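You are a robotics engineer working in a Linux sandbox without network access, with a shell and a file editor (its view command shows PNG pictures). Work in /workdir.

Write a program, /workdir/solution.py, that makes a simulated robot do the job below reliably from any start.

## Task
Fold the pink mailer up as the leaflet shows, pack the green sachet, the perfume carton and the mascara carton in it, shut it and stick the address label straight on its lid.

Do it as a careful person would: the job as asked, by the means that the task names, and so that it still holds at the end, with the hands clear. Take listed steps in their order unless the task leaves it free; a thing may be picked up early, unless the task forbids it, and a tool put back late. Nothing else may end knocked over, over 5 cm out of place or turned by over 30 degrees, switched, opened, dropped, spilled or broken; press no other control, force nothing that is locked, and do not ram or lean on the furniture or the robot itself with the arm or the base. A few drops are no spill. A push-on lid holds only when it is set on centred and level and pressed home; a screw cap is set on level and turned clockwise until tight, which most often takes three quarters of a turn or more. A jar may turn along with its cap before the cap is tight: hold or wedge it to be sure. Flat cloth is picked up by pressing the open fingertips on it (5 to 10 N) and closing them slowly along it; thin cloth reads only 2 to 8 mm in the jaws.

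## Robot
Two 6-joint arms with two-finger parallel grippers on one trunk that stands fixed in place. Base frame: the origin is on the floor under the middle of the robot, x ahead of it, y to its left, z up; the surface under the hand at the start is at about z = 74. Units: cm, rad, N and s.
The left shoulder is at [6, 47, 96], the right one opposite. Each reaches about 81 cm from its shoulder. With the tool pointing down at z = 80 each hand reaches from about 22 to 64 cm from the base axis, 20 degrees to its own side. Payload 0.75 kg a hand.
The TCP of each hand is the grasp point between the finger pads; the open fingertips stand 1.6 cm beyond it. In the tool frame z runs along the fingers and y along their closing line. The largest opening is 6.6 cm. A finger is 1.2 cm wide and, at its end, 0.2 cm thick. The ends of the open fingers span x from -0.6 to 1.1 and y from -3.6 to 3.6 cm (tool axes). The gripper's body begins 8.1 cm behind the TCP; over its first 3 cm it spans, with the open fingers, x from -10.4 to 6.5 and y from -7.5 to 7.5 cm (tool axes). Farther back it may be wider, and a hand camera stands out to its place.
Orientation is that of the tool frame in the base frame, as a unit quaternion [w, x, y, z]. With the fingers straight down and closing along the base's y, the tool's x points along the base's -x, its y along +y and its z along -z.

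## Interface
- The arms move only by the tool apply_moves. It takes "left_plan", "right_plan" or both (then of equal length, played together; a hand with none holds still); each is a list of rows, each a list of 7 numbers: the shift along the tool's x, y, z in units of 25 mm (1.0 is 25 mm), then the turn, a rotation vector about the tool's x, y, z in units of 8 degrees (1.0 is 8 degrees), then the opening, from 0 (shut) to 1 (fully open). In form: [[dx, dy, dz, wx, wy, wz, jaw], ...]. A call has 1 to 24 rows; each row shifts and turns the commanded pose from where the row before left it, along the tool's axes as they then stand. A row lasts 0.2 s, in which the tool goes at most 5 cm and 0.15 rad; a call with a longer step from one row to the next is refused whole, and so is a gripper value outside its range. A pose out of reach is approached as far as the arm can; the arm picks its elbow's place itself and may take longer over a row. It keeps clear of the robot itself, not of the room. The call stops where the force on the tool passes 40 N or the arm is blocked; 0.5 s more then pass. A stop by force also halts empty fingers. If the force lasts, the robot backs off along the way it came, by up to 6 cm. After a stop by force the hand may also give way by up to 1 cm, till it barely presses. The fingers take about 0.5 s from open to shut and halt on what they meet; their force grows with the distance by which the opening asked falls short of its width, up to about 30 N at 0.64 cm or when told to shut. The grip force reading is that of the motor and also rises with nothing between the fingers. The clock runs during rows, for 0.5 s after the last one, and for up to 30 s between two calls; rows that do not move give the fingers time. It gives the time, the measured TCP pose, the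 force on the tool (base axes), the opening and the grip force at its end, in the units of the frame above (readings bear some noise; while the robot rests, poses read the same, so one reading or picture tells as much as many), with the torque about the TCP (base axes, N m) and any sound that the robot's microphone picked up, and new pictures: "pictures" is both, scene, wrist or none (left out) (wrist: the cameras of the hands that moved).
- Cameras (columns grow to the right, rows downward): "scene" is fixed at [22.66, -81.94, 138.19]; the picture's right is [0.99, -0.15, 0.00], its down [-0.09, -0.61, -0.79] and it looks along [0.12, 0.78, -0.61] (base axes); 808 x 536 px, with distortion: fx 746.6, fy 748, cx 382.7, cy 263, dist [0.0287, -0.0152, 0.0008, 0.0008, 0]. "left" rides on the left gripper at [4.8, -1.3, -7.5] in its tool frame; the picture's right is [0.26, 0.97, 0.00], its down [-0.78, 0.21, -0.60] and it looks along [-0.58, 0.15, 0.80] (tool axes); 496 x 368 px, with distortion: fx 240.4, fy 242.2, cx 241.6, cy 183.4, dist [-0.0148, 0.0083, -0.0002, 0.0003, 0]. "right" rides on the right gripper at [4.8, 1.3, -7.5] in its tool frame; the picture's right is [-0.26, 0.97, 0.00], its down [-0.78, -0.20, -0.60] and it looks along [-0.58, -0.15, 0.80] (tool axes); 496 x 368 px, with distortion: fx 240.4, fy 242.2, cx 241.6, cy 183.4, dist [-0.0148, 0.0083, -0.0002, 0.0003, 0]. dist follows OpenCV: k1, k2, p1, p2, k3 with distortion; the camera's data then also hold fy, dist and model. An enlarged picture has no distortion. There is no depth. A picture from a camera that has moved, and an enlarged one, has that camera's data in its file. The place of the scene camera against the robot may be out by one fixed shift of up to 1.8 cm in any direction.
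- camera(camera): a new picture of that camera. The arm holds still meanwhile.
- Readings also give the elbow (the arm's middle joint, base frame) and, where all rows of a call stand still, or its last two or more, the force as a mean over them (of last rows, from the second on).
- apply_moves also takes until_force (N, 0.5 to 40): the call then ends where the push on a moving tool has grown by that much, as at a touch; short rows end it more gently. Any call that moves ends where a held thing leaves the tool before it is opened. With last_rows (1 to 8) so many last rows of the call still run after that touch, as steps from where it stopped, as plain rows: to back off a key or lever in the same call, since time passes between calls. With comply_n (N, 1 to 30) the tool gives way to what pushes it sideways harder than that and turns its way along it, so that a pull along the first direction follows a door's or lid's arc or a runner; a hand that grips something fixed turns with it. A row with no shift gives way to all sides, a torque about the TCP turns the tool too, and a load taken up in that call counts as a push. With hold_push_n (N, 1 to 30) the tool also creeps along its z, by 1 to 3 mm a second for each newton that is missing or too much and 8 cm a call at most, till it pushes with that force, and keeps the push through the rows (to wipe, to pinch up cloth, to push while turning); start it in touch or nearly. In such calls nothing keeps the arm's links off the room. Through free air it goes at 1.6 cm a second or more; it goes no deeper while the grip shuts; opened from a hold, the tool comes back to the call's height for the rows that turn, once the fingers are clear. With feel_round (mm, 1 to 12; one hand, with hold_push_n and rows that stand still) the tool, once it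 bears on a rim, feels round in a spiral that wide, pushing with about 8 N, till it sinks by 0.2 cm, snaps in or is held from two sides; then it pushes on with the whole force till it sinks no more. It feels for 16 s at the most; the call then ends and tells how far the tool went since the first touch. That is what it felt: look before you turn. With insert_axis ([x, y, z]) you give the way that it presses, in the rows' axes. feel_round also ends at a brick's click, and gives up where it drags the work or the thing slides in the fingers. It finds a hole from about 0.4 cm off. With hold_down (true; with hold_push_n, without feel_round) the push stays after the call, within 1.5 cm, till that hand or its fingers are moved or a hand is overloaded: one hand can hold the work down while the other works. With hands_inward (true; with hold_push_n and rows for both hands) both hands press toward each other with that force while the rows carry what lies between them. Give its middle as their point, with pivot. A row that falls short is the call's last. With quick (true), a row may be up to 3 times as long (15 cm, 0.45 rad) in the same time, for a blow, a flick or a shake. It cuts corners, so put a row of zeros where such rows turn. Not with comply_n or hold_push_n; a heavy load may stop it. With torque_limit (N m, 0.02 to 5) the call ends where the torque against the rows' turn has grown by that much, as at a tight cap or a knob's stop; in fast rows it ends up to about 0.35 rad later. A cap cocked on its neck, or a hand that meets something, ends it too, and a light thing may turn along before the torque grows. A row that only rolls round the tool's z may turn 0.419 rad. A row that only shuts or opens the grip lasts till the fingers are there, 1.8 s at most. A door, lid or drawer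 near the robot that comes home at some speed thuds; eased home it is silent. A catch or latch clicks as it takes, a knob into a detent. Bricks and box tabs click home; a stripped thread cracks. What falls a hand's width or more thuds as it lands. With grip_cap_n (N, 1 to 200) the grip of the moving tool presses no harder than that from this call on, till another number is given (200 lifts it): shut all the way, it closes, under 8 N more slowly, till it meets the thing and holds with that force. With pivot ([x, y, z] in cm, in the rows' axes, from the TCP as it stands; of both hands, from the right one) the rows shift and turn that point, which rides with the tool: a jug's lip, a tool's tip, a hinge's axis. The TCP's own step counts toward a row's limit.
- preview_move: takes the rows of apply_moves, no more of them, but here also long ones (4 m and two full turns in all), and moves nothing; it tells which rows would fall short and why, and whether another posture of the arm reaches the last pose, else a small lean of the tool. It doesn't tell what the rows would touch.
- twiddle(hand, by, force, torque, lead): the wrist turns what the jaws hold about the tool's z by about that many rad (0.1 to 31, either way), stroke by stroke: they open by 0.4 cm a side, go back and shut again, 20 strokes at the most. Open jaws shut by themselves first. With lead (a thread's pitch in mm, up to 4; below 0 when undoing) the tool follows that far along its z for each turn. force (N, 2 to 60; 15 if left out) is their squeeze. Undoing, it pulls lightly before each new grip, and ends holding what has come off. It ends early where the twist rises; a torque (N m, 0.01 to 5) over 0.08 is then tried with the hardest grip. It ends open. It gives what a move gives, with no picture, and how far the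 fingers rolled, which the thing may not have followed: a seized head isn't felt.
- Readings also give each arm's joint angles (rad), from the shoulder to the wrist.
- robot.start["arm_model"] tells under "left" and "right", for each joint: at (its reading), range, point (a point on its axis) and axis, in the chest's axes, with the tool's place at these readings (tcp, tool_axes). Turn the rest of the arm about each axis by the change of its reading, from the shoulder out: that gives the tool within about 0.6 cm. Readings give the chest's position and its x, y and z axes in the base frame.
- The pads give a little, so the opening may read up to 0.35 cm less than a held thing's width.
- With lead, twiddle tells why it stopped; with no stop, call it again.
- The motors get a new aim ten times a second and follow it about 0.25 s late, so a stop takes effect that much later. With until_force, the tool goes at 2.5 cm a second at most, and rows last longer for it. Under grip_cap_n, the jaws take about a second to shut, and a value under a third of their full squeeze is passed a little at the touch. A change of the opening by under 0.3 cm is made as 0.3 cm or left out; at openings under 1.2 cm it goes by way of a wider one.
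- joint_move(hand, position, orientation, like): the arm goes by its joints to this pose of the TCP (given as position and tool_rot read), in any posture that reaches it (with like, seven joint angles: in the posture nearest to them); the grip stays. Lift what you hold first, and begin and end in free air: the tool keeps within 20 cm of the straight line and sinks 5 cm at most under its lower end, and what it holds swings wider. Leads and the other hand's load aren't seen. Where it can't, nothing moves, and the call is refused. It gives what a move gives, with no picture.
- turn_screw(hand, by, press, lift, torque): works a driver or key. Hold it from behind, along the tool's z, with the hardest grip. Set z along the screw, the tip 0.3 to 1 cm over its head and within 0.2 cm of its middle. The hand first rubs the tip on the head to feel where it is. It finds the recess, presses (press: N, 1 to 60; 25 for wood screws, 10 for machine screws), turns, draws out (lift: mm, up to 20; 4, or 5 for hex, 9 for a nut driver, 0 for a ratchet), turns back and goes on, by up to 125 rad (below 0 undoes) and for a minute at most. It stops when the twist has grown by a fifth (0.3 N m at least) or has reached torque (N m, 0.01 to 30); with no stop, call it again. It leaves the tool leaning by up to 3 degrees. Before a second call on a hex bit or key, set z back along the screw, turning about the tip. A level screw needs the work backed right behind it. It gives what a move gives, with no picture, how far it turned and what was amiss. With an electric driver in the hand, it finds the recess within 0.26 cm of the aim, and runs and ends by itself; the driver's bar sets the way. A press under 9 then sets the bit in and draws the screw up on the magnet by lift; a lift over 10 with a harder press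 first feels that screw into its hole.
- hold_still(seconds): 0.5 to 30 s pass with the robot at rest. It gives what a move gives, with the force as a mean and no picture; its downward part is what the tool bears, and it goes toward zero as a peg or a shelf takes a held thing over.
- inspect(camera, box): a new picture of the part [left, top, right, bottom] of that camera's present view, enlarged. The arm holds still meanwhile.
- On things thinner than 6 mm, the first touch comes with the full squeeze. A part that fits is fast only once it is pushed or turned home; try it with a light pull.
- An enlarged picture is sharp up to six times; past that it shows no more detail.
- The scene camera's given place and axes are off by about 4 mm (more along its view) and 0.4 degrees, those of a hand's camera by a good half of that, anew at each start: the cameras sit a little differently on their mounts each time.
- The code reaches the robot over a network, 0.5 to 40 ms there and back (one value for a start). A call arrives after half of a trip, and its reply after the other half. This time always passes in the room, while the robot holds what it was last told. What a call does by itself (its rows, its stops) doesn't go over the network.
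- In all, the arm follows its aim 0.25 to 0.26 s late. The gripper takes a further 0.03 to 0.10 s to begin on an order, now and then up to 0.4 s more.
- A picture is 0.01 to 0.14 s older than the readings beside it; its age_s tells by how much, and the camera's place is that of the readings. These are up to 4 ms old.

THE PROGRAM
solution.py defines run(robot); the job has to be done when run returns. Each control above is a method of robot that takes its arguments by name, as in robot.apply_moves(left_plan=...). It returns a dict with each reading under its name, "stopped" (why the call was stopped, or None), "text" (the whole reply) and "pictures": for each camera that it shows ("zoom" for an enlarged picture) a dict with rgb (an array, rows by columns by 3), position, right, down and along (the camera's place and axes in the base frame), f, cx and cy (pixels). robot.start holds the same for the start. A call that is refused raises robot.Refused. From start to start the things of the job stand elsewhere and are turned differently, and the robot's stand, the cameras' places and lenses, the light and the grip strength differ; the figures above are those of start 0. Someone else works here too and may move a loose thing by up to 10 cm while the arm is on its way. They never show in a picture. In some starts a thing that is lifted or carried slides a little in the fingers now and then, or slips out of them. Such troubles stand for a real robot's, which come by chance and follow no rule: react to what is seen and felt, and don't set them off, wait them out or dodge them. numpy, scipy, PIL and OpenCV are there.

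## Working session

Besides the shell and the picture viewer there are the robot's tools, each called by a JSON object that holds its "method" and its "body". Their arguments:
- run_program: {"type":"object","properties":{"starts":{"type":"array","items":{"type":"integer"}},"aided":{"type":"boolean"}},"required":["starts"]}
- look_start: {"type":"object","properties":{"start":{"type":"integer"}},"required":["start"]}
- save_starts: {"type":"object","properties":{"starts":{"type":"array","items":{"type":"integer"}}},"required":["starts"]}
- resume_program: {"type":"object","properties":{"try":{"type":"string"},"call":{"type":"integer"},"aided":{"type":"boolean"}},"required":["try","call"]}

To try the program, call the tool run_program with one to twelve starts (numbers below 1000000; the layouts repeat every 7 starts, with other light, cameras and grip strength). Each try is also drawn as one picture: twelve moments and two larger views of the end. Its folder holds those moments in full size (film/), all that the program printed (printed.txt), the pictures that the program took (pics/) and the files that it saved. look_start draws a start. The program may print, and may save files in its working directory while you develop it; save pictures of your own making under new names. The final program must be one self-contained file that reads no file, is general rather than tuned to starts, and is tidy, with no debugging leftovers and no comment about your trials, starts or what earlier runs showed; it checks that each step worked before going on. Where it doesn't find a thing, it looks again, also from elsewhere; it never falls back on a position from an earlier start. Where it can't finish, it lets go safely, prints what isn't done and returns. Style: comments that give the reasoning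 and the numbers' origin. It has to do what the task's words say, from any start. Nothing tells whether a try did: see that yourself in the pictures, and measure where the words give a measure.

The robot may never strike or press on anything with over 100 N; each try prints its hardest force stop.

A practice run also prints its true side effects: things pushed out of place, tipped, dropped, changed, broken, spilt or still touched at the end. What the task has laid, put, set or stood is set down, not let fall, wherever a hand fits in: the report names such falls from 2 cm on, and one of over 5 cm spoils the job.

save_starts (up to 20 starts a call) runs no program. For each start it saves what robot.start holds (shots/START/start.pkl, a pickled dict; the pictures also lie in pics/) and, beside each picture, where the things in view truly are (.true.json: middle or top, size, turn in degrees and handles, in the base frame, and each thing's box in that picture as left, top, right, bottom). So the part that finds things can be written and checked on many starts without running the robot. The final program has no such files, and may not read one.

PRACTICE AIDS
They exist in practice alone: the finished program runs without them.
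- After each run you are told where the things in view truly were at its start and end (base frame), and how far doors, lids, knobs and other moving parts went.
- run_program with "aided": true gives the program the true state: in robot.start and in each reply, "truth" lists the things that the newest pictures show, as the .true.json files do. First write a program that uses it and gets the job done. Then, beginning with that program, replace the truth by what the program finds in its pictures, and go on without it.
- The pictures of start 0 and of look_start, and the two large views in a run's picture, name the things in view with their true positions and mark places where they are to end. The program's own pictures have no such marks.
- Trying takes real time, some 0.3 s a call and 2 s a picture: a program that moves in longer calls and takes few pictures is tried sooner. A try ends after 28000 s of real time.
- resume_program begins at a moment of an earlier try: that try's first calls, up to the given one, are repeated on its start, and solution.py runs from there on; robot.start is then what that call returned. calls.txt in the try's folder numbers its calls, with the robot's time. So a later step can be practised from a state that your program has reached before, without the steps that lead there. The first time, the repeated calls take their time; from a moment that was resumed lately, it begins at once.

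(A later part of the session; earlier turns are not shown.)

```bash
cd /workdir/dev; cp ../solution.py final_076.py; mkdir -p bak16; cp p*.py bak16/; cat p6_fold.py; tail -40 ../runs/076_start301/calls.txt | cut -c1-200
```

```text
# ---------------------------------------------------------------- Holding and moving the mailer

BENCH = vec(38.5, 1.0, 0.0)     # x, y, yaw at which both arms reach every panel and clear the stand
BACK_BENCH = vec(37.3, 1.5, rad(2))     # nearer, because the lid's wing is at the end of the left arm's reach
SIDE_BENCH = {"right": vec(37, 3, 0), "left": vec(36, -0.5, 0)}     # shifted away from the block or the feeder
# Where and how a hand pins the floor between standing walls: steep, and with its rail across the box.
FLOOR_SPOT, FLOOR_LEAN = (-1, 2.6), (88, 19, 270)


def press(rig, hand, place, lean, force):
    """Waypoints that bring the shut fingertips down on the card, to hold it to the table."""
    return [rig.at(hand, (*place, 3), lean, 0), rig.at(hand, (*place, 0.7), lean, 0, step=2),
            rig.at(hand, (*place, 0.3), lean, 0, push=(0, 0, -force), step=1)]


def square_up(rig, goal):
    """Drag the mailer to this x, y, yaw. The pads grip the card twice as well as the table does (friction of
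    1 against 0.5), and 6 N of pull make up for the table's share of the 14 N that they press with.

    Fingers on the flat side panels are far enough apart to turn it; once those are up, one drags it by the floor."""
    start = rig.belief.x[:3].copy()
    spots = {hand: ((3 if rig.folds(hand)["back"] < 45 else 0, 13), (90, 25, 90)) for hand in HANDS
             if sum(rig.folds(hand)[name] for name in ("outer", "top", "inner")) < 15}
    for hand in [hand for hand in HANDS if hand not in spots][:1]:
        rig.queue(hand, [rig.at(hand, (*place, 11), FLOOR_LEAN, 0) for place in ((-3, 14), FLOOR_SPOT)])
        spots[hand] = FLOOR_SPOT, FLOOR_LEAN
    rig.plan({hand: press(rig, hand, place, (lean[0] + SIDE[hand] * deg(start[2]), *lean[1:]), 14)
              for hand, (place, lean) in spots.items()})
    steps = int(max(norm((goal - start)[:2]), 13 * abs(start[2] - goal[2])) / 1.5) + 1
    for t in np.arange(1, steps + 1) / steps:
        x, y, yaw = start + (goal - start) * t
        for hand, (place, lean) in spots.items():
            way = rig.way[hand]
            tip = rig.at(hand, (*place, 0.3), lean, 0, frame=(vec(x, y, TABLE), rz(yaw))).tip
            drag = 6 * (tip - way.tip) / norm(tip - way.tip)
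            rig.queue(hand, [way._replace(tip=tip, push=drag - 14 * UP, step=2)])
    rig.pause(2)
    rig.plan({hand: rise(rig, hand, 5) for hand in spots})
    rig.expect_pose(goal)


def bring_to(rig, goal, slack):
    """Drag the mailer until it stands within slack (cm; 3 degrees count as one) of a bench.

    One finger alone cannot steer it, so the longer it takes, the less is asked."""
    for leniency in (1, 1, 1.3, 1.8, 2.5, 4):
        if norm((rig.belief.x[:3] - goal) * (1, 1, 20)) < slack * leniency:
            return
        square_up(rig, goal)
        withdraw(rig)
    raise Blocked("the mailer would not be moved")


def take_places(rig, hand, way):
    """From the parked hands: this one turns beside the box and goes to its way, the other hovers over the floor."""
    holder = OTHER[hand]
    rig.plan({hand: [way._replace(tip=rig.at(hand, (-4, 19, 13), FLOOR_LEAN, 0).tip), way],
              holder: [rig.at(holder, place, FLOOR_LEAN, 0) for place in ((-3, 14, 12), (*FLOOR_SPOT, 9), (*FLOOR_SPOT, 3))]})


def hold(rig, hand, place, lean, force=15):
    """Pin the card once the hand hovers over the place. 15 N is enough, and keeps the reading, which friction
    raises by up to 15 N, below the robot's stop at 40 N."""
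    rig.plan({hand: press(rig, hand, place, lean, 10)[1:]})
    rig.pause(1)
    brace(rig, hand, np.zeros(3), force)


def brace(rig, hand, against, force=15):
    """The holder pushes back by most of what the other hand pushes; the table's friction takes the rest."""
    rig.queue(hand, [rig.way[hand]._replace(push=-0.6 * against * vec(1, 1, 0) - force * UP)])


def check_pinch(rig, hand, layers, what):
    """Shut jaws read 0.2 cm on one layer of card and 0.6 cm on two."""
    if rig.width(hand) < 0.3 * layers - 0.2:
        raise Blocked(f"the {hand} hand missed {what}")


# ---------------------------------------------------------------- Lifting a flat panel off the table

# A point on a panel's free edge, the tool's lean as that panel rises, and the finger whose pad faces the edge.
Edge = namedtuple("Edge", "panel u v lean finger")
FRONT_EDGE = Edge("front", -11.9, 3, lambda angle: tool(0, 5, -90), -1)
WING_EDGE = Edge("wing", 17.4, 13.55, lambda angle: ry(-rad(ramp(angle, (5, 30), (13, 20)))) @ tool(90, 5, 90), 1)
SIDE_EDGE = Edge("inner", 0, 22.33, lambda angle: tool(90, ramp(angle, (15, 50), (5, 20)), 90), 1)
PRY_PUSH = 13       # N: an unbroken crease takes about 0.3 N m, or 5 N at a wall's edge, which friction has to carry


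def blend(start, goal, t):
    return {**start, **{name: start[name] + (angle - start[name]) * t for name, angle in goal.items()}}


def sprung(folds):
    """Where creases come to rest after being folded this far: the first 11 degrees are spring, and so is 45 % of
    the rest. Held there for 6 s, a crease keeps some 8 degrees more."""
    return {name: max(0, 0.55 * (angle - 11)) for name, angle in folds.items()}


def edge_at(edge, folds):
    """The place of an edge, the way from its hinge out to it when flat, and the angle by which its panel has risen."""
    p, R = locate(folds, *edge[:3])
    away = AWAY[panel_index("left", edge.panel)]
    return p, away, (deg(np.arctan2(R[2] @ away, away @ R @ away)) + 45) % 360 - 45


def over_edge(rig, hand, edge, above=4.0, step=4.0):
    p, away, angle = edge_at(edge, rig.folds(hand))
    return rig.at(hand, p + 1.3 * away + above * UP, edge.lean(angle), 1, edge.finger, step=step)


def pry(rig, hand, edge, goal):
    """No finger gets under card that lies flat. So one open finger's pad pushes level against the panel's edge
    and carries it up by friction, until the folds are at their goal."""
    folds = rig.folds(hand)
    (start, away, first), last = edge_at(edge, folds), edge_at(edge, blend(folds, goal, 1))[2]
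    bite, force = np.clip(start[2] - HALF, 0, 1.7), PRY_PUSH * ramp(first, (2, 5), (1, 0.85))

    def at(angle, clear, push, step):
        """The tip hangs below the edge by the bite that the panel's set allows, and deeper as it steepens."""
        p, lean = edge_at(edge, blend(folds, goal, (angle - first) / (last - first)))[0], edge.lean(angle)
        depth, pad = ramp(angle, (35, 70), (bite, 1.7)), lean[:, 2] @ away / lean[2, 2]
        p += away * (clear - depth * min(pad, np.tan(rad(90 - max(angle, 1))))) - UP * (depth + HALF)
        return rig.at(hand, (*p[:2], max(p[2], 0.05)), lean, 1, edge.finger, push, step)

    def inward(angle):
        """A crease resists most at about 12 degrees; beyond, and once it is broken, less push is needed."""
        return -away * force * (ramp(angle, (3, 6, 20, 30, 45, 90), (0.85, 1, 1, 0.85, 0.65, 0.4))
                                * ramp(angle - first, (0, 30), (ramp(first, (5, 30), (1, 0.2)), 1)))

    # The card is only 0.3 cm thick, so the tip slides up to it on the table.
    down = -6 * UP * (bite < 1.5)
    rig.plan({hand: [over_edge(rig, hand, edge, 0.4 - bite, 2), at(first, 1.1, down, 1)]})
    rig.play()
    down *= ramp(rig.last[hand + "_wrist_force"][2], (3, 9), (2.2, 1))     # friction in the joints may have kept it up
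    rig.queue(hand, [at(first, 1.1, down, 1), at(first, 0, inward(first) + down, 0.4)])
    brace(rig, OTHER[hand], rig.way[hand].push)
    rig.play()
    if (rig.pose(hand)[0] - rig.way[hand].tip)[:2] @ rig.way[hand].push[:2] > 2 * norm(inward(first)):
        raise Blocked(f"the {hand} finger rode over the edge")
    angle = first
    while angle < last:     # slowly at first, for a pad that rises fast slips
        angle = min(last, angle + np.clip(0.35 * angle, 2.5, 12))
        rig.queue(hand, [at(angle, 0, inward(angle) + UP * ramp(angle, (10, 20), (1, -1)), 0.4 if angle < 30 else 0.9)])
        brace(rig, OTHER[hand], rig.way[hand].push)
        rig.pause(0)
    rig.expect(hand, **goal)
    rig.play(chunk=8)


def let_go(rig, hand, edge, goal):
    """Ease the panel back to where it will rest, and lift the finger clear."""
    brace(rig, OTHER[hand], np.zeros(3))
    rig.expect(hand, **sprung(goal))
    rig.plan({hand: [over_edge(rig, hand, edge, above, 1.5) for above in (0, 3)]})
    rig.plan({OTHER[hand]: rise(rig, OTHER[hand], 2)})


def lift_edge(rig, hand, edge, goal, spot, lean, enough):
    """Pry until the edge rests at least this high, with the other hand holding at spot. A finger that slips off
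    leaves a slight set, which gives the next try a deeper bite."""
    holder = OTHER[hand]
    for attempt in range(7):
        rig.plan({hand: [over_edge(rig, hand, edge)], holder: [rig.at(holder, (*spot, 3), lean, 0)]})
        rig.look()
        if edge_at(edge, rig.folds(hand))[0][2] - HALF >= enough + (0 if attempt else 0.5):
            return
        try:
            hold(rig, holder, spot, lean)
            pry(rig, hand, edge, goal)
        except Blocked as stop:
            print(f"prying the {edge.panel} panel again: {stop}")
        let_go(rig, hand, edge, goal)
    raise Blocked(f"the {edge.panel} panel would not lift")


# ---------------------------------------------------------------- Front and back walls, ears

def crease_front(rig):
    """Break the front crease while the blank is flat: only then can the holder stand in line with the push,
    which would otherwise turn the blank."""
    lean = (95, 44, 90)
    bring_to(rig, BENCH, 1)
    rig.plan({"left": [rig.at("left", (-6, 6, 10), FRONT_EDGE.lean(0), 1)], "right": [rig.at("right", (4.5, 9, 6), lean, 0)]})
    lift_edge(rig, "left", FRONT_EDGE, {"front": 33}, (4.5, -0.5), lean, 0.3)


def crease_wing(rig):
    """The back wall has no free edge. Lifting the lid's left wing makes a gap through which to get under it."""
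    lean = (80, 40, 90)
    bring_to(rig, BACK_BENCH, 1.2)
    rig.plan({"left": [rig.at("left", (4, 14, 10), (70, 20, 40), 1)], "right": [rig.at("right", (8, 5, 6), lean, 0)]})
    lift_edge(rig, "left", WING_EDGE, {"wing": 57}, (17, 3), lean, 1.5)


def raise_back(rig):
    """Swing lid and back wall over as one board: a finger wedged under the wing's hinge lifts them past upright,
    the jaws take the lid, and fold on until the ears' roots meet the side panels, at about 145 degrees."""
    hand, holder, low, spot, radius = "left", "right", (10, 41, -90), (0.0, -3), 10.8
    hinge, start = PANELS["back"][1], rig.folds(hand)["back"]
    u = hinge + radius

    def swing(angle, behind=0.0):
        """u and z of the held place on the lid, or of a point behind it."""
        c, s = np.cos(rad(angle)), np.sin(rad(angle))
        return hinge + radius * c + behind * s, HALF + radius * s - behind * c

    def lean(angle):
        """The jaws turn with the lid. bend keeps the rail off the table, and skew keeps the wrist in its range."""
        bend, skew = ramp(angle, (0, 40, 95), (34, 26, 0)), ramp(angle, (0, 40, 95, 125, 148), (-3, 10, 26, 26, 33))
        return ry(-rad(min(angle, 141))) @ rx(rad(bend)) @ rz(-rad(skew)) @ tool(90, 90, 270)

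    def at(angle, jaw=1, push=None, step=1.8, v=8.2):
        out, z = swing(angle, HALF)
        if push is None:
            push = (-3 * np.sin(rad(angle)), -2, 3 * np.cos(rad(angle)))
        return rig.at(hand, (out, v, z), lean(angle), jaw, -1, push=push, step=step)

    def held(angle, force, step=1.8):
        """Pressing down through the lid keeps the box on the table once the holder has left."""
        return at(angle, 0, (0, -0.2 * force, -force), step, 5.8)

    rig.plan({hand: [rig.at(hand, (u, 16, 12), (90, 40, 130), 1), rig.at(hand, (u, 17, 9), lean(0), 1, -1)],
              holder: [rig.at(holder, (2, 9, 9), (60, 25, -30), 0), rig.at(holder, (0, 3, 8), (10, 25, -90), 0),
                       rig.at(holder, (*spot, 3), low, 0)]})
    rig.look()
    if start < 15:
        rig.plan({hand: [rig.at(hand, (u, 14.5, 0.8), lean(0), 1, -1, step=2)]})
        # A tip that is pushed along the table digs in like a chisel, so it keeps off it until the hinge is near.
        way_in = [rig.at(hand, (u, v, z), lean(0), 1, -1, push=(0, -inward, -down), step=0.9)
                  for v, z, inward, down in ((13.3, 0.55, 0, 0), (9.7, 0.45, 1, 0), (8.4, 0.05, 3, 1))]
    else:
        way_in = [at(start - 10, v=17, step=3), at(start - 10)]
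    hold(rig, holder, spot, low, 13)
    rig.plan({hand: way_in})
    rig.pause(1)
    rig.play()
    rig.plan({hand: [at(angle) for angle in (6, 15, 25, 40, 60, 78, 93, 104) if angle > start - 10]})
    rig.expect(hand, back=104, wing=10)
    rig.play()

    # Take the lid itself, 2.4 cm inside the wing's hinge: held by the wing alone, the box would swing.
    rig.plan({hand: [at(104, jaw, v=5.8) for jaw in (1, 0.75, 0.5, 0.25, 0)]})
    rig.pause(2)
    rig.plan({hand: [held(106, 9)]})
    rig.play()
    check_pinch(rig, hand, 1, "the lid")

    # The holder stands where the lid has to go; it leaves sideways, under it.
    rig.plan({holder: rise(rig, holder, 1)})
    rig.pause(1)
    rig.play()
    rig.plan({holder: [rig.at(holder, (-4.5, -1, 2.5), (10, 37, -90), 0), rig.at(holder, (-4.5, 20, 5), (10, 33, -90), 0)]})
    rig.play()
    for angle, force in ((125, 9), (141, 10), (148, 12)):
        rig.plan({hand: [held(angle, force, 1)]})
        rig.expect(hand, back=angle)
        rig.play()
    rig.call("hold_still", seconds=6)

    rig.plan({hand: [held(angle, force) for angle, force in ((125, 9), (110, 8), (95, 6), (85, 3))]})
    for side in HANDS:
        rig.expect(side, back=85, back_ear=-10)     # the side panels have bent the ears back a little
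    rig.play()
    out, z = swing(84)
    rig.plan({hand: [rig.at(hand, (out, 5.8, z), lean(84), 0.7)]})
    rig.pause(2)
    rig.plan({hand: [rig.at(hand, (out, 17, z + 5), lean(84), 0.7)]})


def raise_front(rig):
    """Pry the creased front wall upright and push it on as far as its ears allow. The jaws close meanwhile,
    to keep the idle finger off the back wall."""
    hand, holder, spot, lean = "left", "right", (2, 7.6), (85, 43, 90)
    edge = FRONT_EDGE._replace(v=-2.3)      # beside the thumb notch, on the holder's side

    def go(angle, force):
        p, R = locate({"front": angle}, "front", -10.2, edge.v, HALF)
        tilt, jaw = ramp(angle, (90, 130), (5, 15)), ramp(angle, (100, 140), (1, 0.3))
        rig.queue(hand, [rig.at(hand, p, (0, tilt, -90), jaw, -1, force * R[:, 2], 1.2)])
        brace(rig, holder, rig.way[hand].push)
        rig.pause(0)

    bring_to(rig, BENCH, 1.2)
    rig.plan({hand: [rig.at(hand, (-7, 12, 12), edge.lean(0), 1)], holder: [rig.at(holder, (-1, 16, 9), lean, 0)]})
    rig.plan({hand: [over_edge(rig, hand, edge)], holder: [rig.at(holder, (*spot, 3), lean, 0)]})
    rig.look()
    hold(rig, holder, spot, lean)
    pry(rig, hand, edge, {"front": 85})
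    for angle in (100, 115, 130, 140, 148):
        go(angle, 7)
    rig.expect(hand, front=146)
    rig.play()
    rig.call("hold_still", seconds=6)
    for angle, force in ((130, 4), (110, 2), (90, 0), (70, 0)):
        go(angle, force)
    for side in HANDS:
        rig.expect(side, front=84, front_ear=-12)
    rig.plan({hand: rise(rig, hand, 5), holder: [rig.at(holder, (0, 9, 3), lean, 0)]})


EAR_IN = 75     # degrees from which the rising outer wall pushes an ear the rest of the way


def fold_ear(rig, hand, ear):
    """One finger, coming from the side, sweeps the ear round to 152 degrees, from where it springs back to 90.

    It pushes low: a folded wall is soft, and a push higher up would tip it and jam the ear on the side panel.
    The jaws close and the hand turns as the ear goes round, so that the idle finger meets no wall."""
    end, jaws, azimuths = (1, (0.6, 0.35, 0.5), (98, 86, 71)) if ear == "back ear" else (-1, (0.6, 0, 0), (82, 82, 92))
    folds = rig.folds(hand)

    def at(angle, beyond=0.0, clear=0.0, up=0.0, force=0.0, step=1.5):
        radius = ramp(angle, (100, 150), (3.8, 3.2)) + beyond
        p, R = locate({**folds, ear: angle}, ear, end * (6.8 + up), 8.98 + radius, 0.2 + clear)
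        follow = (end > 0) * max(0, -angle)     # in line with an ear that is bent back; in front the stand forbids that
        lean = ramp(angle, (20, 100, 150), azimuths) + follow, 53, ramp(angle, (80, 120), (0, 15 * (end > 0)))
        jaw = ramp(angle, (50, 100, 150), jaws) + 0.1 * clear
        return rig.at(hand, (*p[:2], max(p[2], 1.3 + 0.8 * up)), lean, jaw, end, force * R[:, 2], step)

    # The finger passes the ear's end by 2 cm, and comes down 2 cm behind it along the wall's slope.
    start = max(folds[ear] - 30, -14)
    rig.plan({hand: [at(start, 4, 2, 3.8, step=4), at(start, 0, 2, 1.5), at(start, 0, 1.3)]})
    rig.play()
    rig.plan({hand: [at(a, force=2) for a in np.linspace(start, 152, 9)]})
    rig.expect(hand, **{ear: 152})
    rig.play(chunk=3)
    rig.call("hold_still", seconds=4)
    rig.plan({hand: [at(a) for a in (130, 100)] + [rig.at(hand, (0, 16.5, 5), (90, 52, 0), rig.way[hand].jaw, step=3)]})
    rig.expect(hand, **{ear: 90})
    rig.play()


def fold_ears(rig, hand):
    bring_to(rig, BENCH, 2)
    take_places(rig, hand, rig.at(hand, (0, 17, 6), (90, 52, 0), 0.8))
    rig.look()
    hold(rig, OTHER[hand], FLOOR_SPOT, FLOOR_LEAN)
    for ear in ("back ear", "front ear"):
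        if rig.folds(hand)[ear] < EAR_IN:
            fold_ear(rig, hand, ear)
    rig.expect(hand, front=76, back=69)     # an ear that is pressed against its wall leans that wall outward


def straighten(rig, hand):
    """Nudge front and back wall upright. A leaning wall lifts its ears, and the side wall has to roll over them.
    A broken crease stays about where it is put, within 10 degrees."""
    holder, lean, folds = OTHER[hand], (90, 19, 270), rig.folds(hand)

    def front(angle, step):
        return rig.at(hand, locate({"front": angle}, "front", -10.3, 7, 0.8)[0], lean, 0, step=step)

    def back(angle, v, step):
        return rig.at(hand, locate({"back": angle, "lid": 0, "wing": 0}, "wing", 19.3, v, 0.8)[0], lean, 0, step=step)

    take_places(rig, hand, rig.at(hand, (-9, 9, 10), lean, 0))
    hold(rig, holder, FLOOR_SPOT, FLOOR_LEAN)
    rig.plan({hand: [front(min(60, folds["front"] - 7), 3), front(95, 1)]})
    rig.play()
    rig.call("hold_still", seconds=3)
    behind = min(52, folds["back"] - 14)
    rig.plan({hand: [front(70, 0.7), rig.at(hand, (-8, 12, 10), lean, 0), rig.at(hand, (-2, 17, 12), lean, 0),
                     back(behind, 16.5, 4), back(behind, 12, 3), back((behind + 95) / 2, 12, 1.5), back(95, 12, 1.5)]})
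    rig.play()
    rig.call("hold_still", seconds=3)
    rig.plan({hand: [back(72, 12, 0.7), back(68, 17, 3)]})
    rig.expect(hand, front=86, back=85)


# ---------------------------------------------------------------- Side walls

WING_CLEAR = 8      # degrees of set at which a wing's edge comes into the path of the side wall


def flatten_wing(rig, hand):
    """A wing that has been pried keeps a set. Bent back past flat by more than its spring, it loses it."""
    folds = rig.folds(hand)
    if folds["wing"] < WING_CLEAR - 5:
        return

    def at(angle, jaw, v=11.2, step=1.5):
        return rig.at(hand, locate({**folds, "wing": angle}, "wing", 18.3, v)[0], (90 - angle, 58, 0), jaw, step=step)

    start = min(folds["wing"], 45)
    take_places(rig, hand, at(start, 0.8, 17, 3))
    hold(rig, OTHER[hand], FLOOR_SPOT, FLOOR_LEAN)
    rig.plan({hand: [at(start, jaw) for jaw in (0.8, 0.5, 0.25, 0)]})
    rig.pause(2)
    rig.play()
    check_pinch(rig, hand, 1, "the wing")
    rig.plan({hand: [at(-17, 0, step=0.6)]})
    rig.pause(10)
    rig.plan({hand: [at(0, 0), at(0, 0.8)]})
    rig.pause(2)
    rig.plan({hand: [at(0, 0.8, 17, 3)]})
    rig.expect(hand, wing=0)


def crease_side(rig, hand):
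    """Pry the inner wall until it stands 3.5 cm high, which is room for a finger under it."""
    take_places(rig, hand, over_edge(rig, hand, SIDE_EDGE, above=7))
    lift_edge(rig, hand, SIDE_EDGE, {"outer": 10, "top": 45, "inner": 45}, FLOOR_SPOT, FLOOR_LEAN, 3.5)


def lift_side(rig, hand):
    """Break the side wall's other two creases. A broken crease is the weak link of the chain, and takes up any
    push from outside. So the jaws hold the card and set its angle: first by the inner wall, to lift the outer
    one, then across the narrow top, to fold that to 102 degrees, further than it has to go in the end."""
    holder = OTHER[hand]

    def at(outer, inner, jaw, clear=0.0, beyond=0.0, step=1.5):
        """The tips are 2 cm inside the inner wall's edge."""
        p = locate({"outer": outer, "top": 0, "inner": inner}, "inner", 0, 20.2 + beyond, clear)[0]
        return rig.at(hand, p, (90, 90 - outer - inner, 90), jaw, step=step)

    def deep(outer, top, jaw, beyond=0.0, step=1.5):
        """The tips are at the top's own hinge, and well forward, where the hand clears the lid."""
        p, R = locate({"outer": outer, "top": top}, "top", -3.8, 15.15 + beyond)
        return rig.at(hand, p, R @ rz(rad(10)) @ tool(90, 90, 90), jaw, step=step)

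    folds = rig.folds(hand)
    risen = np.clip(folds["outer"], 0, 28)
    # The rail needs the fingers steeper than the panel rests; closing, they lift it to their slope.
    start = partial(at, risen, np.clip(edge_at(SIDE_EDGE, folds)[2] + 28, 52, 70) - risen)
    rig.plan({hand: [start(1, 1.2, 5, 3)]})
    hold(rig, holder, FLOOR_SPOT, FLOOR_LEAN)
    rig.plan({hand: [start(1, 1.2, -0.3), start(0.6, 0.5), start(0.3), start(0)]})
    rig.pause(2)
    rig.play()
    check_pinch(rig, hand, 1, "the inner wall")
    rig.plan({hand: [at(outer, inner, 0) for outer, inner in ((max(risen, 10), 76), (28, 58), (42, 38), (60, 10))]})
    rig.expect(hand, outer=60, inner=10)
    rig.play()
    rig.plan({hand: [at(42, 5, 0), at(42, 5, 0.8)]})
    rig.pause(2)
    rig.expect(hand, outer=30, top=0, inner=20)
    rig.look()

    rig.plan({hand: [deep(42, 0, jaw) for jaw in (0.8, 0.5, 0.25, 0)]})
    rig.pause(2)
    rig.expect(hand, outer=42, inner=0)
    rig.play()
    # The outer wall sinks as the top folds, so that the hand stays upright, outside the box.
    rig.plan({hand: [deep(outer, top, 0, 0.5 * min(top / 88, 1)) for outer, top in ((36, 20), (24, 42), (9, 70), (3, 102))]})
    rig.expect(hand, outer=3, top=102)
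    rig.play()
    rig.call("hold_still", seconds=6)
    rig.plan({hand: [deep(outer, top, 0, 0.5) for outer, top in ((30, 70), (50, 55))]})
    rig.expect(hand, outer=50, top=55)
    rig.play()
    rig.plan({hand: [deep(32, 60, 0, 0.5), deep(32, 60, 0.8, 0.5)]})
    rig.pause(2)
    rig.plan({hand: [deep(32, 60, 0.8, 9, 3)]})
    rig.expect(hand, outer=25, top=56, inner=22)
    rig.look()


def side_way(rig, hand, v, z, tilt, width, inward=0.0, down=0.0, step=1.0):
    """The outer finger's tip at v, z by the middle of a side wall, with the jaws closing across that wall.
    The steeper the hand, the more it leans forward, away from the lid."""
    lean = rx(-rad(tilt)) @ ry(-rad(ramp(tilt, (10, 40, 55), (20, 10, 5)))) @ tool(90, 0, 90)
    return rig.at(hand, (-1.0, v, z), lean, width / (2 * HALF_OPEN), 1, (0, -inward, -down), step)


def raise_side(rig, hand):
    """Scoop the outer wall upright with the shut tips. It then rests at 50 degrees, high enough for open jaws
    to pass on both sides of it."""
    at = partial(side_way, rig, hand)
    rig.plan({hand: [at(19, 9, 30, 0, step=3), at(17.7, 1.5, 30, 0, step=2), at(15, 1.2, 38, 0)]})
    rig.play()
    rig.plan({hand: [at(13.5, 1.5, 42, 0, 1), at(11.5, 3.6, 42, 0, 2), at(9.5, 4.3, 42, 0, 3)]})
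    rig.expect(hand, outer=90)
    rig.play()
    rig.call("hold_still", seconds=5)
    rig.plan({hand: [at(12, 4, 42, 0), at(15.5, 3.4, 42, 0), at(17.2, 3.4, 48, 4.8, step=2)]})
    rig.expect(hand, outer=50)
    rig.look()


def roll_side(rig, hand):
    """The lower finger stands the outer wall against the ears. Then the hand turns upright about that fingertip,
    and the upper finger rolls the inner wall over them. Opened wider than 4.8 cm, it would catch that wall's end."""
    holder, at = OTHER[hand], partial(side_way, rig, hand)
    rig.plan({hand: [at(v, z, tilt, 4.8, 1.5) for v, z, tilt in ((14, 3.4, 55), (12, 3.5, 55), (10.7, 3.8, 53))]
              + [at(9.5, 3.9, 48, 4.8, 2.5)]})
    rig.expect(hand, outer=90, inner=35)
    rig.play()
    if norm(rig.pose(hand)[0] - rig.way[hand].tip) > 1.7:       # about twice what the joints' friction accounts for
        rig.plan({hand: [at(12, 3.5, 55, 4.8), at(17.2, 3.4, 48, 4.8, step=2)]})
        rig.expect(hand, outer=50, top=30, inner=10)
        rig.play()
        raise Blocked("the side wall was caught on its way over")
    rig.plan({hand: [at(9.5, 3.8, 33, 4.8, 2.5), at(9.5, 3.7, 18, 4.6, 2.5), at(9.5, 3.7, 18, 4.6)]})
    rig.expect(hand, top=70, inner=47)
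    rig.play()
    # The jaws now hold the box by the wall, and need the room that the holder takes up.
    rig.plan({holder: rise(rig, holder, 8) + [rig.at(holder, (-3, 14, 11), FLOOR_LEAN, 0)]})
    rig.play()


def lock_side(rig, hand):
    """Squeeze the inner wall home and drag it down until both of its tabs click into the floor.

    The hand leans 15 degrees inward, so that the inner fingertip pushes low, by the tabs; parallel pads would
    pinch the wall's top open. For the drag the grip is capped, so that the pads can slide down the card."""
    at, clicks = partial(side_way, rig, hand), rig.clicks

    def nip(z, tilt, width, down=0.0):
        """The outer pad rests against the top of the wall, 6.5 cm up."""
        return at(9.5 + (z - 6.5) * np.tan(rad(tilt)), z, tilt, width, 0, down, 0.6)

    rig.plan({hand: [at(9.5, 3.3, 5, 4), nip(2.8, -6, 3.4)]})
    for squeeze, grip in ((1.45, 9), (0, 12), (1.45, 14)):
        rig.plan({hand: [nip(2.6, -15, 2.8), nip(2.5, -15, 2.3)]})
        rig.expect(hand, top=75, inner=100)
        rig.play(grip_cap_n=200)
        rig.plan({hand: [nip(2.4, -15, 2, 3)._replace(jaw=squeeze / (2 * HALF_OPEN))]})
        rig.pause(3)
        rig.play()
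        if rig.clicks < clicks + 2:
            rig.plan({hand: [nip(z, -15, 2.2, down)._replace(jaw=0) for z, down in ((2.1, 10), (1.3, 10 + grip))]})
            rig.pause(2)
            rig.play(grip_cap_n=grip)
        rig.plan({hand: [nip(1.5, -15, 2.8, 3)]})
        rig.pause(1)
        if rig.clicks >= clicks + 2:
            rig.plan({hand: [at(10.6, 2.5, -3, 4), at(11.3, 3, 0, 4.8), at(11.3, 9, 0, 4.8, step=2)]})
            rig.expect(hand, outer=90, top=82, inner=97)
            rig.play(grip_cap_n=200)
            return
    raise Blocked("the tabs did not click")


def unroll_side(rig, hand):
    """Back out the way the hand came, with the box held down: a wall that springs open would cling to the fingers."""
    holder, at = OTHER[hand], partial(side_way, rig, hand)
    rig.plan({hand: [at(9.9, 2.8, -3, 3.6), at(9.8, 3.3, 5, 4), at(9.7, 3.6, 18, 4.6)]})
    rig.plan({holder: [rig.at(holder, (*FLOOR_SPOT, z), FLOOR_LEAN, 0) for z in (9, 3)]})
    rig.play(grip_cap_n=200)
    hold(rig, holder, FLOOR_SPOT, FLOOR_LEAN)
    rig.plan({hand: [at(9.7, 3.9, 48, 4.8), at(12, 3.5, 55, 4.8), at(17.2, 3.4, 48, 4.8, step=2)]})
    rig.expect(hand, outer=70, top=60, inner=80)
    rig.look()


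def press_ridge(rig, hand):
    """Tabs that have only caught the rims of their slots go home under a push on the wall's top.
    That is only 0.7 cm wide, so its middle and both of its edges are tried."""
    at, clicks = partial(side_way, rig, hand), rig.clicks
    rig.plan({hand: [at(15, 9, 25, 0, step=3)]})
    for v in (8.9, 8.55, 9.2):
        rig.plan({hand: [at(v, 8.2, 10, 0, step=2), at(v, 6.9, 10, 0, step=0.7), at(v, 6.6, 10, 0, down=20)]})
        rig.pause(2)
        rig.plan({hand: [at(v, 8.2, 10, 0)]})
        rig.play()
        if rig.clicks >= clicks + 2:
            break
    rig.expect(hand, outer=90, top=82, inner=97)


def fold_side(rig, hand):
    """Take a side wall on from wherever it has got to."""
    def creased():
        """Top and inner wall lie 0.7 cm apart, so a picture tells only their sum: about 78 degrees once creased."""
        return rig.folds(hand)["top"] + rig.folds(hand)["inner"] > 45

    if rig.folds(hand)["wing"] > WING_CLEAR:
        raise Blocked("the lid's wing stands in the way")
    bring_to(rig, SIDE_BENCH[hand], 1.5)
    if creased():
        take_places(rig, hand, side_way(rig, hand, 20, 10, 30, 0, step=3))
        hold(rig, OTHER[hand], FLOOR_SPOT, FLOOR_LEAN)
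    else:
        crease_side(rig, hand)
        lift_side(rig, hand)
        if not creased():
            raise Blocked("the top of the side wall did not crease")
    raise_side(rig, hand)
    roll_side(rig, hand)
    try:
        lock_side(rig, hand)
    except Blocked as stop:
        print(f"trouble locking the {hand} side wall: {stop}")
        unroll_side(rig, hand)
        if rig.folds(hand)["outer"] > 80:
            press_ridge(rig, hand)
73 211.6 s hold_still
74 213.4 s apply_moves
75 218.4 s apply_moves
76 223.5 s apply_moves
77 227.7 s apply_moves
78 229.0 s apply_moves
79 230.7 s apply_moves
80 231.8 s apply_moves
81 232.9 s apply_moves
82 237.4 s hold_still
83 239.1 s apply_moves
84 241.7 s apply_moves
85 242.9 s apply_moves
86 244.1 s apply_moves
87 245.2 s apply_moves
88 246.1 s apply_moves
89 250.6 s hold_still
90 252.3 s apply_moves
91 257.2 s apply_moves
92 263.6 s apply_moves
93 264.9 s apply_moves
94 268.4 s hold_still
95 273.6 s apply_moves
96 277.1 s hold_still
97 282.4 s apply_moves
98 284.5 s apply_moves
99 290.4 s apply_moves
100 291.7 s apply_moves
101 295.2 s hold_still
102 300.4 s apply_moves
103 303.9 s hold_still
104 309.2 s apply_moves
105 311.3 s apply_moves
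106 317.3 s apply_moves
107 318.6 s apply_moves
108 322.1 s hold_still
109 327.2 s apply_moves
110 330.7 s hold_still
111 336.1 s apply_moves
112 338.2 s apply_moves
```

View /workdir/runs/076_start301/film.png

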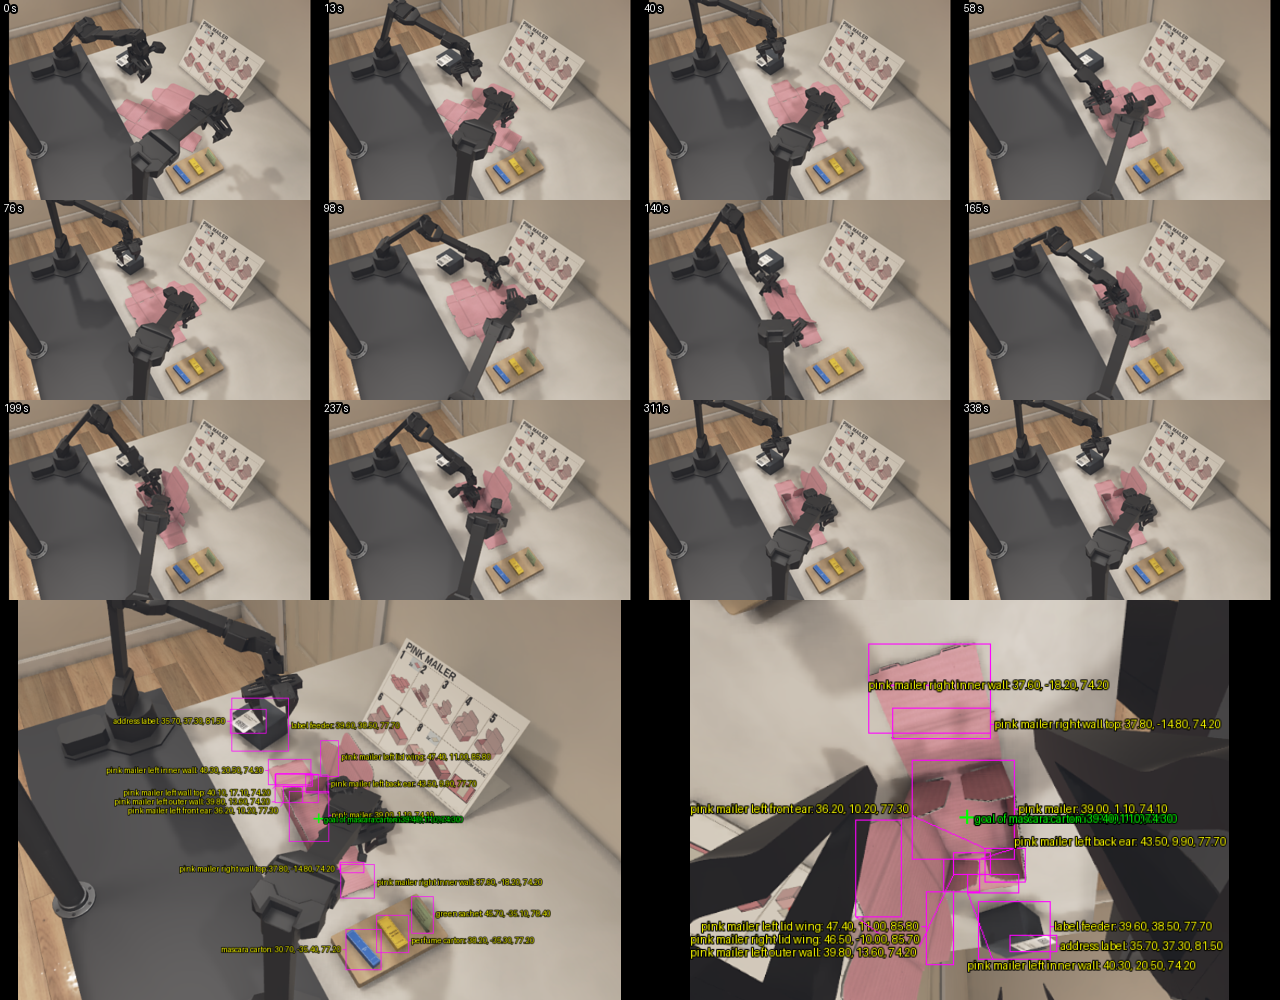

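```bash
cd /workdir/dev; cat p9_job.py; cat d_dev.py; cat mk.sh; cat ../runs/076_start301/printed.txt; ls ../runs/076_start301 ../runs/076_start301/pics | head -100
```

```text
# ---------------------------------------------------------------- The job

def fold_at_least(rig, hand, **least):
    folds = rig.folds(hand)
    return all(folds[name.replace("_", " ")] >= angle for name, angle in least.items())


def find_blank(rig):
    calibrate(rig)
    withdraw(rig)


def raise_walls(rig):
    """Back wall first: the lid could not be folded far enough over a front wall that stands."""
    achieve(rig, "creasing the front wall", partial(fold_at_least, rig, "left", front=2.5), crease_front)
    achieve(rig, "the back wall", partial(fold_at_least, rig, "left", back=60), crease_wing, raise_back)
    achieve(rig, "the front wall", partial(fold_at_least, rig, "left", front=60), raise_front)


def tuck_ears(rig):
    for hand in HANDS:
        done = partial(fold_at_least, rig, hand, front_ear=EAR_IN, back_ear=EAR_IN)
        achieve(rig, f"the {hand} ears", done, partial(fold_ears, hand=hand))
    upright = partial(fold_at_least, rig, "left", front=81, back=78)    # the ears' tops then pass under the side wall's
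    if not upright():
        achieve(rig, "setting the walls upright", upright, partial(straighten, hand="right"))


def lock_wall(rig, hand):
    """A side wall is locked when both tabs have clicked and it stays up. Its panels then hold each other at the
    angles that their widths allow, and with the second wall the box is rigid."""
    clicks = rig.clicks
    achieve(rig, f"the {hand} side wall", lambda: rig.clicks >= clicks + 2 and fold_at_least(rig, hand, outer=82),
            partial(flatten_wing, hand=hand), partial(fold_side, hand=hand), tries=5)
    rig.settle(hand, outer=89.6, top=82, inner=97.3, front_ear=89.5, back_ear=89.5)
    if hand == "left":
        rig.settle(hand, front=89.5, back=89.5)


def shut(rig):
    def creased():
        """Wings that lean outward would land on the side walls."""
        return all(fold_at_least(rig, hand, wing=85, flap=40, lid=12) for hand in HANDS)

    achieve(rig, "creasing the lid, its wings and its flap", creased, crease_top)
    achieve(rig, "shutting the lid", partial(fold_at_least, rig, "left", lid=82), partial(shut_lid, hand="left"))


def address(rig):
    achieve(rig, "sticking the label", lambda: label_on_lid(rig) is not None, stick_label)
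    print("the label lies at u, v = %.1f, %.1f cm on the lid, turned by %.0f degrees" % tuple(label_on_lid(rig)))


JOB = [("find the blank", find_blank),
       ("raise the front and back walls", raise_walls),
       ("fold the ears in", tuck_ears),
       *((f"lock the {hand} side wall", partial(lock_wall, hand=hand)) for hand in ("right", "left")),
       *((f"pack the {good.name}", partial(pack_good, good=good)) for good in (SACHET, PERFUME, MASCARA)),
       ("shut the mailer", shut),
       ("stick the label on", address)]


def run(robot):
    rig = Rig(robot)
    for number, (name, step) in enumerate(JOB):
        try:
            step(rig)
        except (Unfinished, Blocked, robot.Refused, np.linalg.LinAlgError) as trouble:
            print("gave up:", trouble)
            print("not done:", "; ".join(name for name, _ in JOB[number:]))
            if not isinstance(trouble, Unfinished):     # else the hands have withdrawn already
                with suppress(Unfinished, np.linalg.LinAlgError):
                    rig.drop_plans()
                    withdraw(rig, blocked=True)
            return
        print("done:", name)

SHORT={n:(n[0].upper() if n[0] in 'lr' and ' ' in n else '')+{'front':'F','back':'B','lid':'Lid','flap':'Flap','outer':'o','top':'t','inner':'i','front ear':'fe','back ear':'be','wing':'w','floor':''}[n.split(' ',1)[1] if ' ' in n else n] for n in NAMES}
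def fmt(v): return ' '.join(f'{a:.1f}' for a in v)
def angles(st,seen=NAMES,old=None): return ' '.join(f'{SHORT[n]}{"=" if n in seen else "?"}{deg(st[5+i]):.0f}' for i,n in enumerate(NAMES) if i and (abs(deg(st[5+i]))>1.5 if old is None else abs(deg(st[5+i]-old[5+i]))>1))
import sys,builtins
LOG=None
def log(*a):
    global LOG
    if LOG is None: LOG=open('log.txt','a')
    builtins.print(*a,file=LOG,flush=True)
def print(*a):
    builtins.print(*a); log('>>',*a)
def caller():
    f=sys._getframe(2); out=[]
    while f and len(out)<2:
        if f.f_code.co_name not in('play','look','glance','call','<lambda>'): out.append(f.f_code.co_name)
        f=f.f_back
    return '<'.join(out)
Plain=Rig
class Dev(Plain):
    """logs the estimate beside the truth; resumable"""
    shown=None; job=0
    def __init__(s,robot):
        s.n=0; s.hist=[]; s.true=np.zeros(22); s.things={}
        super().__init__(robot)
        if robot.start['clock']>0:
            best=None
            for f in sorted(glob.glob('/workdir/runs/*/hist3.pkl'))[-100:]:
                for e in pickle.load(open(f,'rb')):
                    d=abs(e[0]-robot.start['clock'])*.02+np.abs(np.array(e[1])-robot.start['left_position']).sum()+np.abs(np.array(e[2])-robot.start['right_position']).sum()
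                    if best is None or d<=best[0]: best=(d,e)
            d=pickle.loads(best[1][3]); print('resume',round(best[0],2),best[1][4])
            s.belief.__dict__.update(d.pop('belief')); s.way={h:Way(*w) for h,w in d.pop('way').items()}; s.__dict__.update(d)
        s.upd()
    def upd(s):
        if 'truth' in s.last:
            s.true=truth_state(s.last['truth'],s.true)
    def mark(s,name):
        d={k:v for k,v in s.__dict__.items() if k not in('robot','last','belief','way','hist','rows')}
        d.update(belief=dict(s.belief.__dict__),way={h:tuple(w) for h,w in s.way.items()},job=s.job)
        s.hist.append((s.last['clock'],s.last['left_position'],s.last['right_position'],pickle.dumps(d),name)); pickle.dump(s.hist,open('hist3.pkl','wb'))
        log('== mark',name,'call',s.n,'t',s.last['clock'])
    def call(s,name,**k):
        r=super().call(name,**k); s.n+=1; s.upd()
        if r.get('pictures'):
            pickle.dump({**{k:v for k,v in s.last.items() if k!='arm_model'},'x':s.belief.x.copy(),'belief':dict(s.belief.__dict__),'white':s.white,'true':s.true.copy(),'where':caller()},open(f'pic{s.n:03d}.pkl','wb'))
        extra=[l for l in r['text'].split('\n') if any(w in l for w in('short','stopped','sound','click','heard'))]
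        if extra: log('  !!',extra)
        if name=='apply_moves':
            o,B=s.frame(); line=f"{s.n} {s.last['clock']:.0f} {caller()}"
            for h in HANDS:
                if np.abs(np.array(k[h+'_plan'])[:,:6]).sum()>1e-6 or abs(k[h+'_plan'][-1][6]-s.jaw[h])>.01: line+=f" {h[0]} {fmt((s.pose(h)[0]-o)@B*vec(1,SIDE[h],1))} F {' '.join('%.0f'%f for f in s.last[h+'_wrist_force']@B*vec(1,SIDE[h],1))} w{s.last[h+'_grip_width']:.1f}/{s.last[h+'_gripper_force']:.0f};"
            if 'truth' in s.last:
                m=[t for t in s.last['truth'] if t['name']=='pink mailer']
                seen=[TN.get(t['name'][12:]) for t in s.last['truth']]; old=s.shown
                s.shown=s.true.copy() if old is None else np.where(abs(deg(s.true-old))>1,s.true,old)
                line+=' '+angles(s.true,seen,old)+' | '+fmt(s.true[:3]*vec(1,1,57.3))+' '.join(f" z{t['centre'][2]} t{t['tilt']}" for t in m if t['tilt'] or t['centre'][2]>74.2)
                for t in s.last['truth']:
                    if not t['name'].startswith('pink mailer') and 'centre' in t:
                        now=np.r_[t['centre'],(t.get('yaw') or 0)/10,(t.get('tilt') or 0)/10]; was=s.things.get(t['name'])
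                        if was is not None and abs(now-was).max()>.3: line+=f" <{t['name'][:7]} {fmt((now[:3]-(*s.true[:2],74))@rz(s.true[2]))} y{t.get('yaw')} t{t.get('tilt')}>"
                        if was is None or abs(now-was).max()>.3: s.things[t['name']]=now
            log(line)
        return r
    def look(s,**k):
        t=time.process_time(); super().look(**k); x=s.belief.x
        if 'truth' in s.last:
            seen=[TN.get(t['name'][12:]) for t in s.last['truth']]
            log(f'   LOOK {time.process_time()-t:.1f}s pose err',fmt((x[:3]-s.true[:3])*vec(1,1,57.3)),'|',' '.join(f'{SHORT[n]} {deg(x[5+i]):.0f}/{deg(s.true[5+i]):.0f}{"" if n in seen else "?"}' for i,n in enumerate(NAMES) if i and abs(deg(x[5+i]-s.true[5+i]))>3),'| unseen',[SHORT[NAMES[p]] for p in s.belief.worked])
        else: log('   LOOK',fmt(x[:3]*vec(1,1,57.3)),angles(x),'| unseen',[SHORT[NAMES[p]] for p in s.belief.worked])
_withdraw=withdraw
def withdraw(rig,blocked=False):
    _withdraw(rig,blocked); rig.mark(f'job{rig.job}')
STOP_AFTER=99
def run(robot):
    import traceback
    rig=Dev(robot)
    for number,(name,step) in enumerate(JOB):
        if number<rig.job: continue
        if number>STOP_AFTER: return
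        rig.job=number
        try: step(rig)
        except (Unfinished,Blocked) as trouble:
            print('gave up on',trouble,'at',rig.n); return
        except Exception:
            print(traceback.format_exc()); return
        rig.job=number+1; rig.mark('done '+name); print('done:',name,rig.n,round(rig.last['clock']))
#!/bin/bash
# dev build: parts + logging harness + optional scripts
cd /workdir/dev; cat p1_motion.py p2_model.py p3_view.py p4_belief.py p4b_things.py p5_rig.py p5b_park.py p6_fold.py p7_shut.py p8_goods.py p9_job.py d_truth.py d_dev.py "$@" > ../solution.py
python -c "import ast;ast.parse(open('/workdir/solution.py').read())"
done: find the blank
prying the front panel again: stopped in row 5 (right hand): the force on the tool passed its limit at 40 N (the readings are from after the stop); the commanded pose is now the measured one
done: raise the front and back walls
gave up: setting the walls upright
not done: fold the ears in; lock the right side wall; lock the left side wall; pack the green sachet; pack the perfume carton; pack the mascara carton; shut the mailer; stick the label on
../runs/076_start301:
calls.txt
film
film.png
pics
printed.txt
solution.py

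../runs/076_start301/pics:
000_left.json
000_left.png
000_right.json
000_right.png
000_scene.json
000_scene.png
001_left.json
001_left.png
001_right.json
001_right.png
001_scene.json
001_scene.png
002_left.json
002_left.png
002_right.json
002_right.png
002_scene.json
002_scene.png
005_left.json
005_left.png
005_right.json
005_right.png
005_scene.json
005_scene.png
007_left.json
007_left.png
007_right.json
007_right.png
007_scene.json
007_scene.png
012_left.json
012_left.png
012_right.json
012_right.png
012_scene.json
012_scene.png
015_left.json
015_left.png
015_right.json
015_right.png
015_scene.json
015_scene.png
016_left.json
016_left.png
016_right.json
016_right.png
016_scene.json
016_scene.png
021_left.json
021_left.png
021_right.json
021_right.png
021_scene.json
021_scene.png
027_left.json
027_left.png
027_right.json
027_right.png
027_scene.json
027_scene.png
028_left.json
028_left.png
028_right.json
028_right.png
028_scene.json
028_scene.png
031_left.json
031_left.png
031_right.json
031_right.png
031_scene.json
031_scene.png
032_left.json
032_left.png
032_right.json
032_right.png
032_scene.json
032_scene.png
038_left.json
038_left.png
038_right.json
038_right.png
038_scene.json
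038_scene.png
044_left.json
044_left.png
044_right.json
044_right.png
044_scene.json
044_scene.png
045_left.json
```

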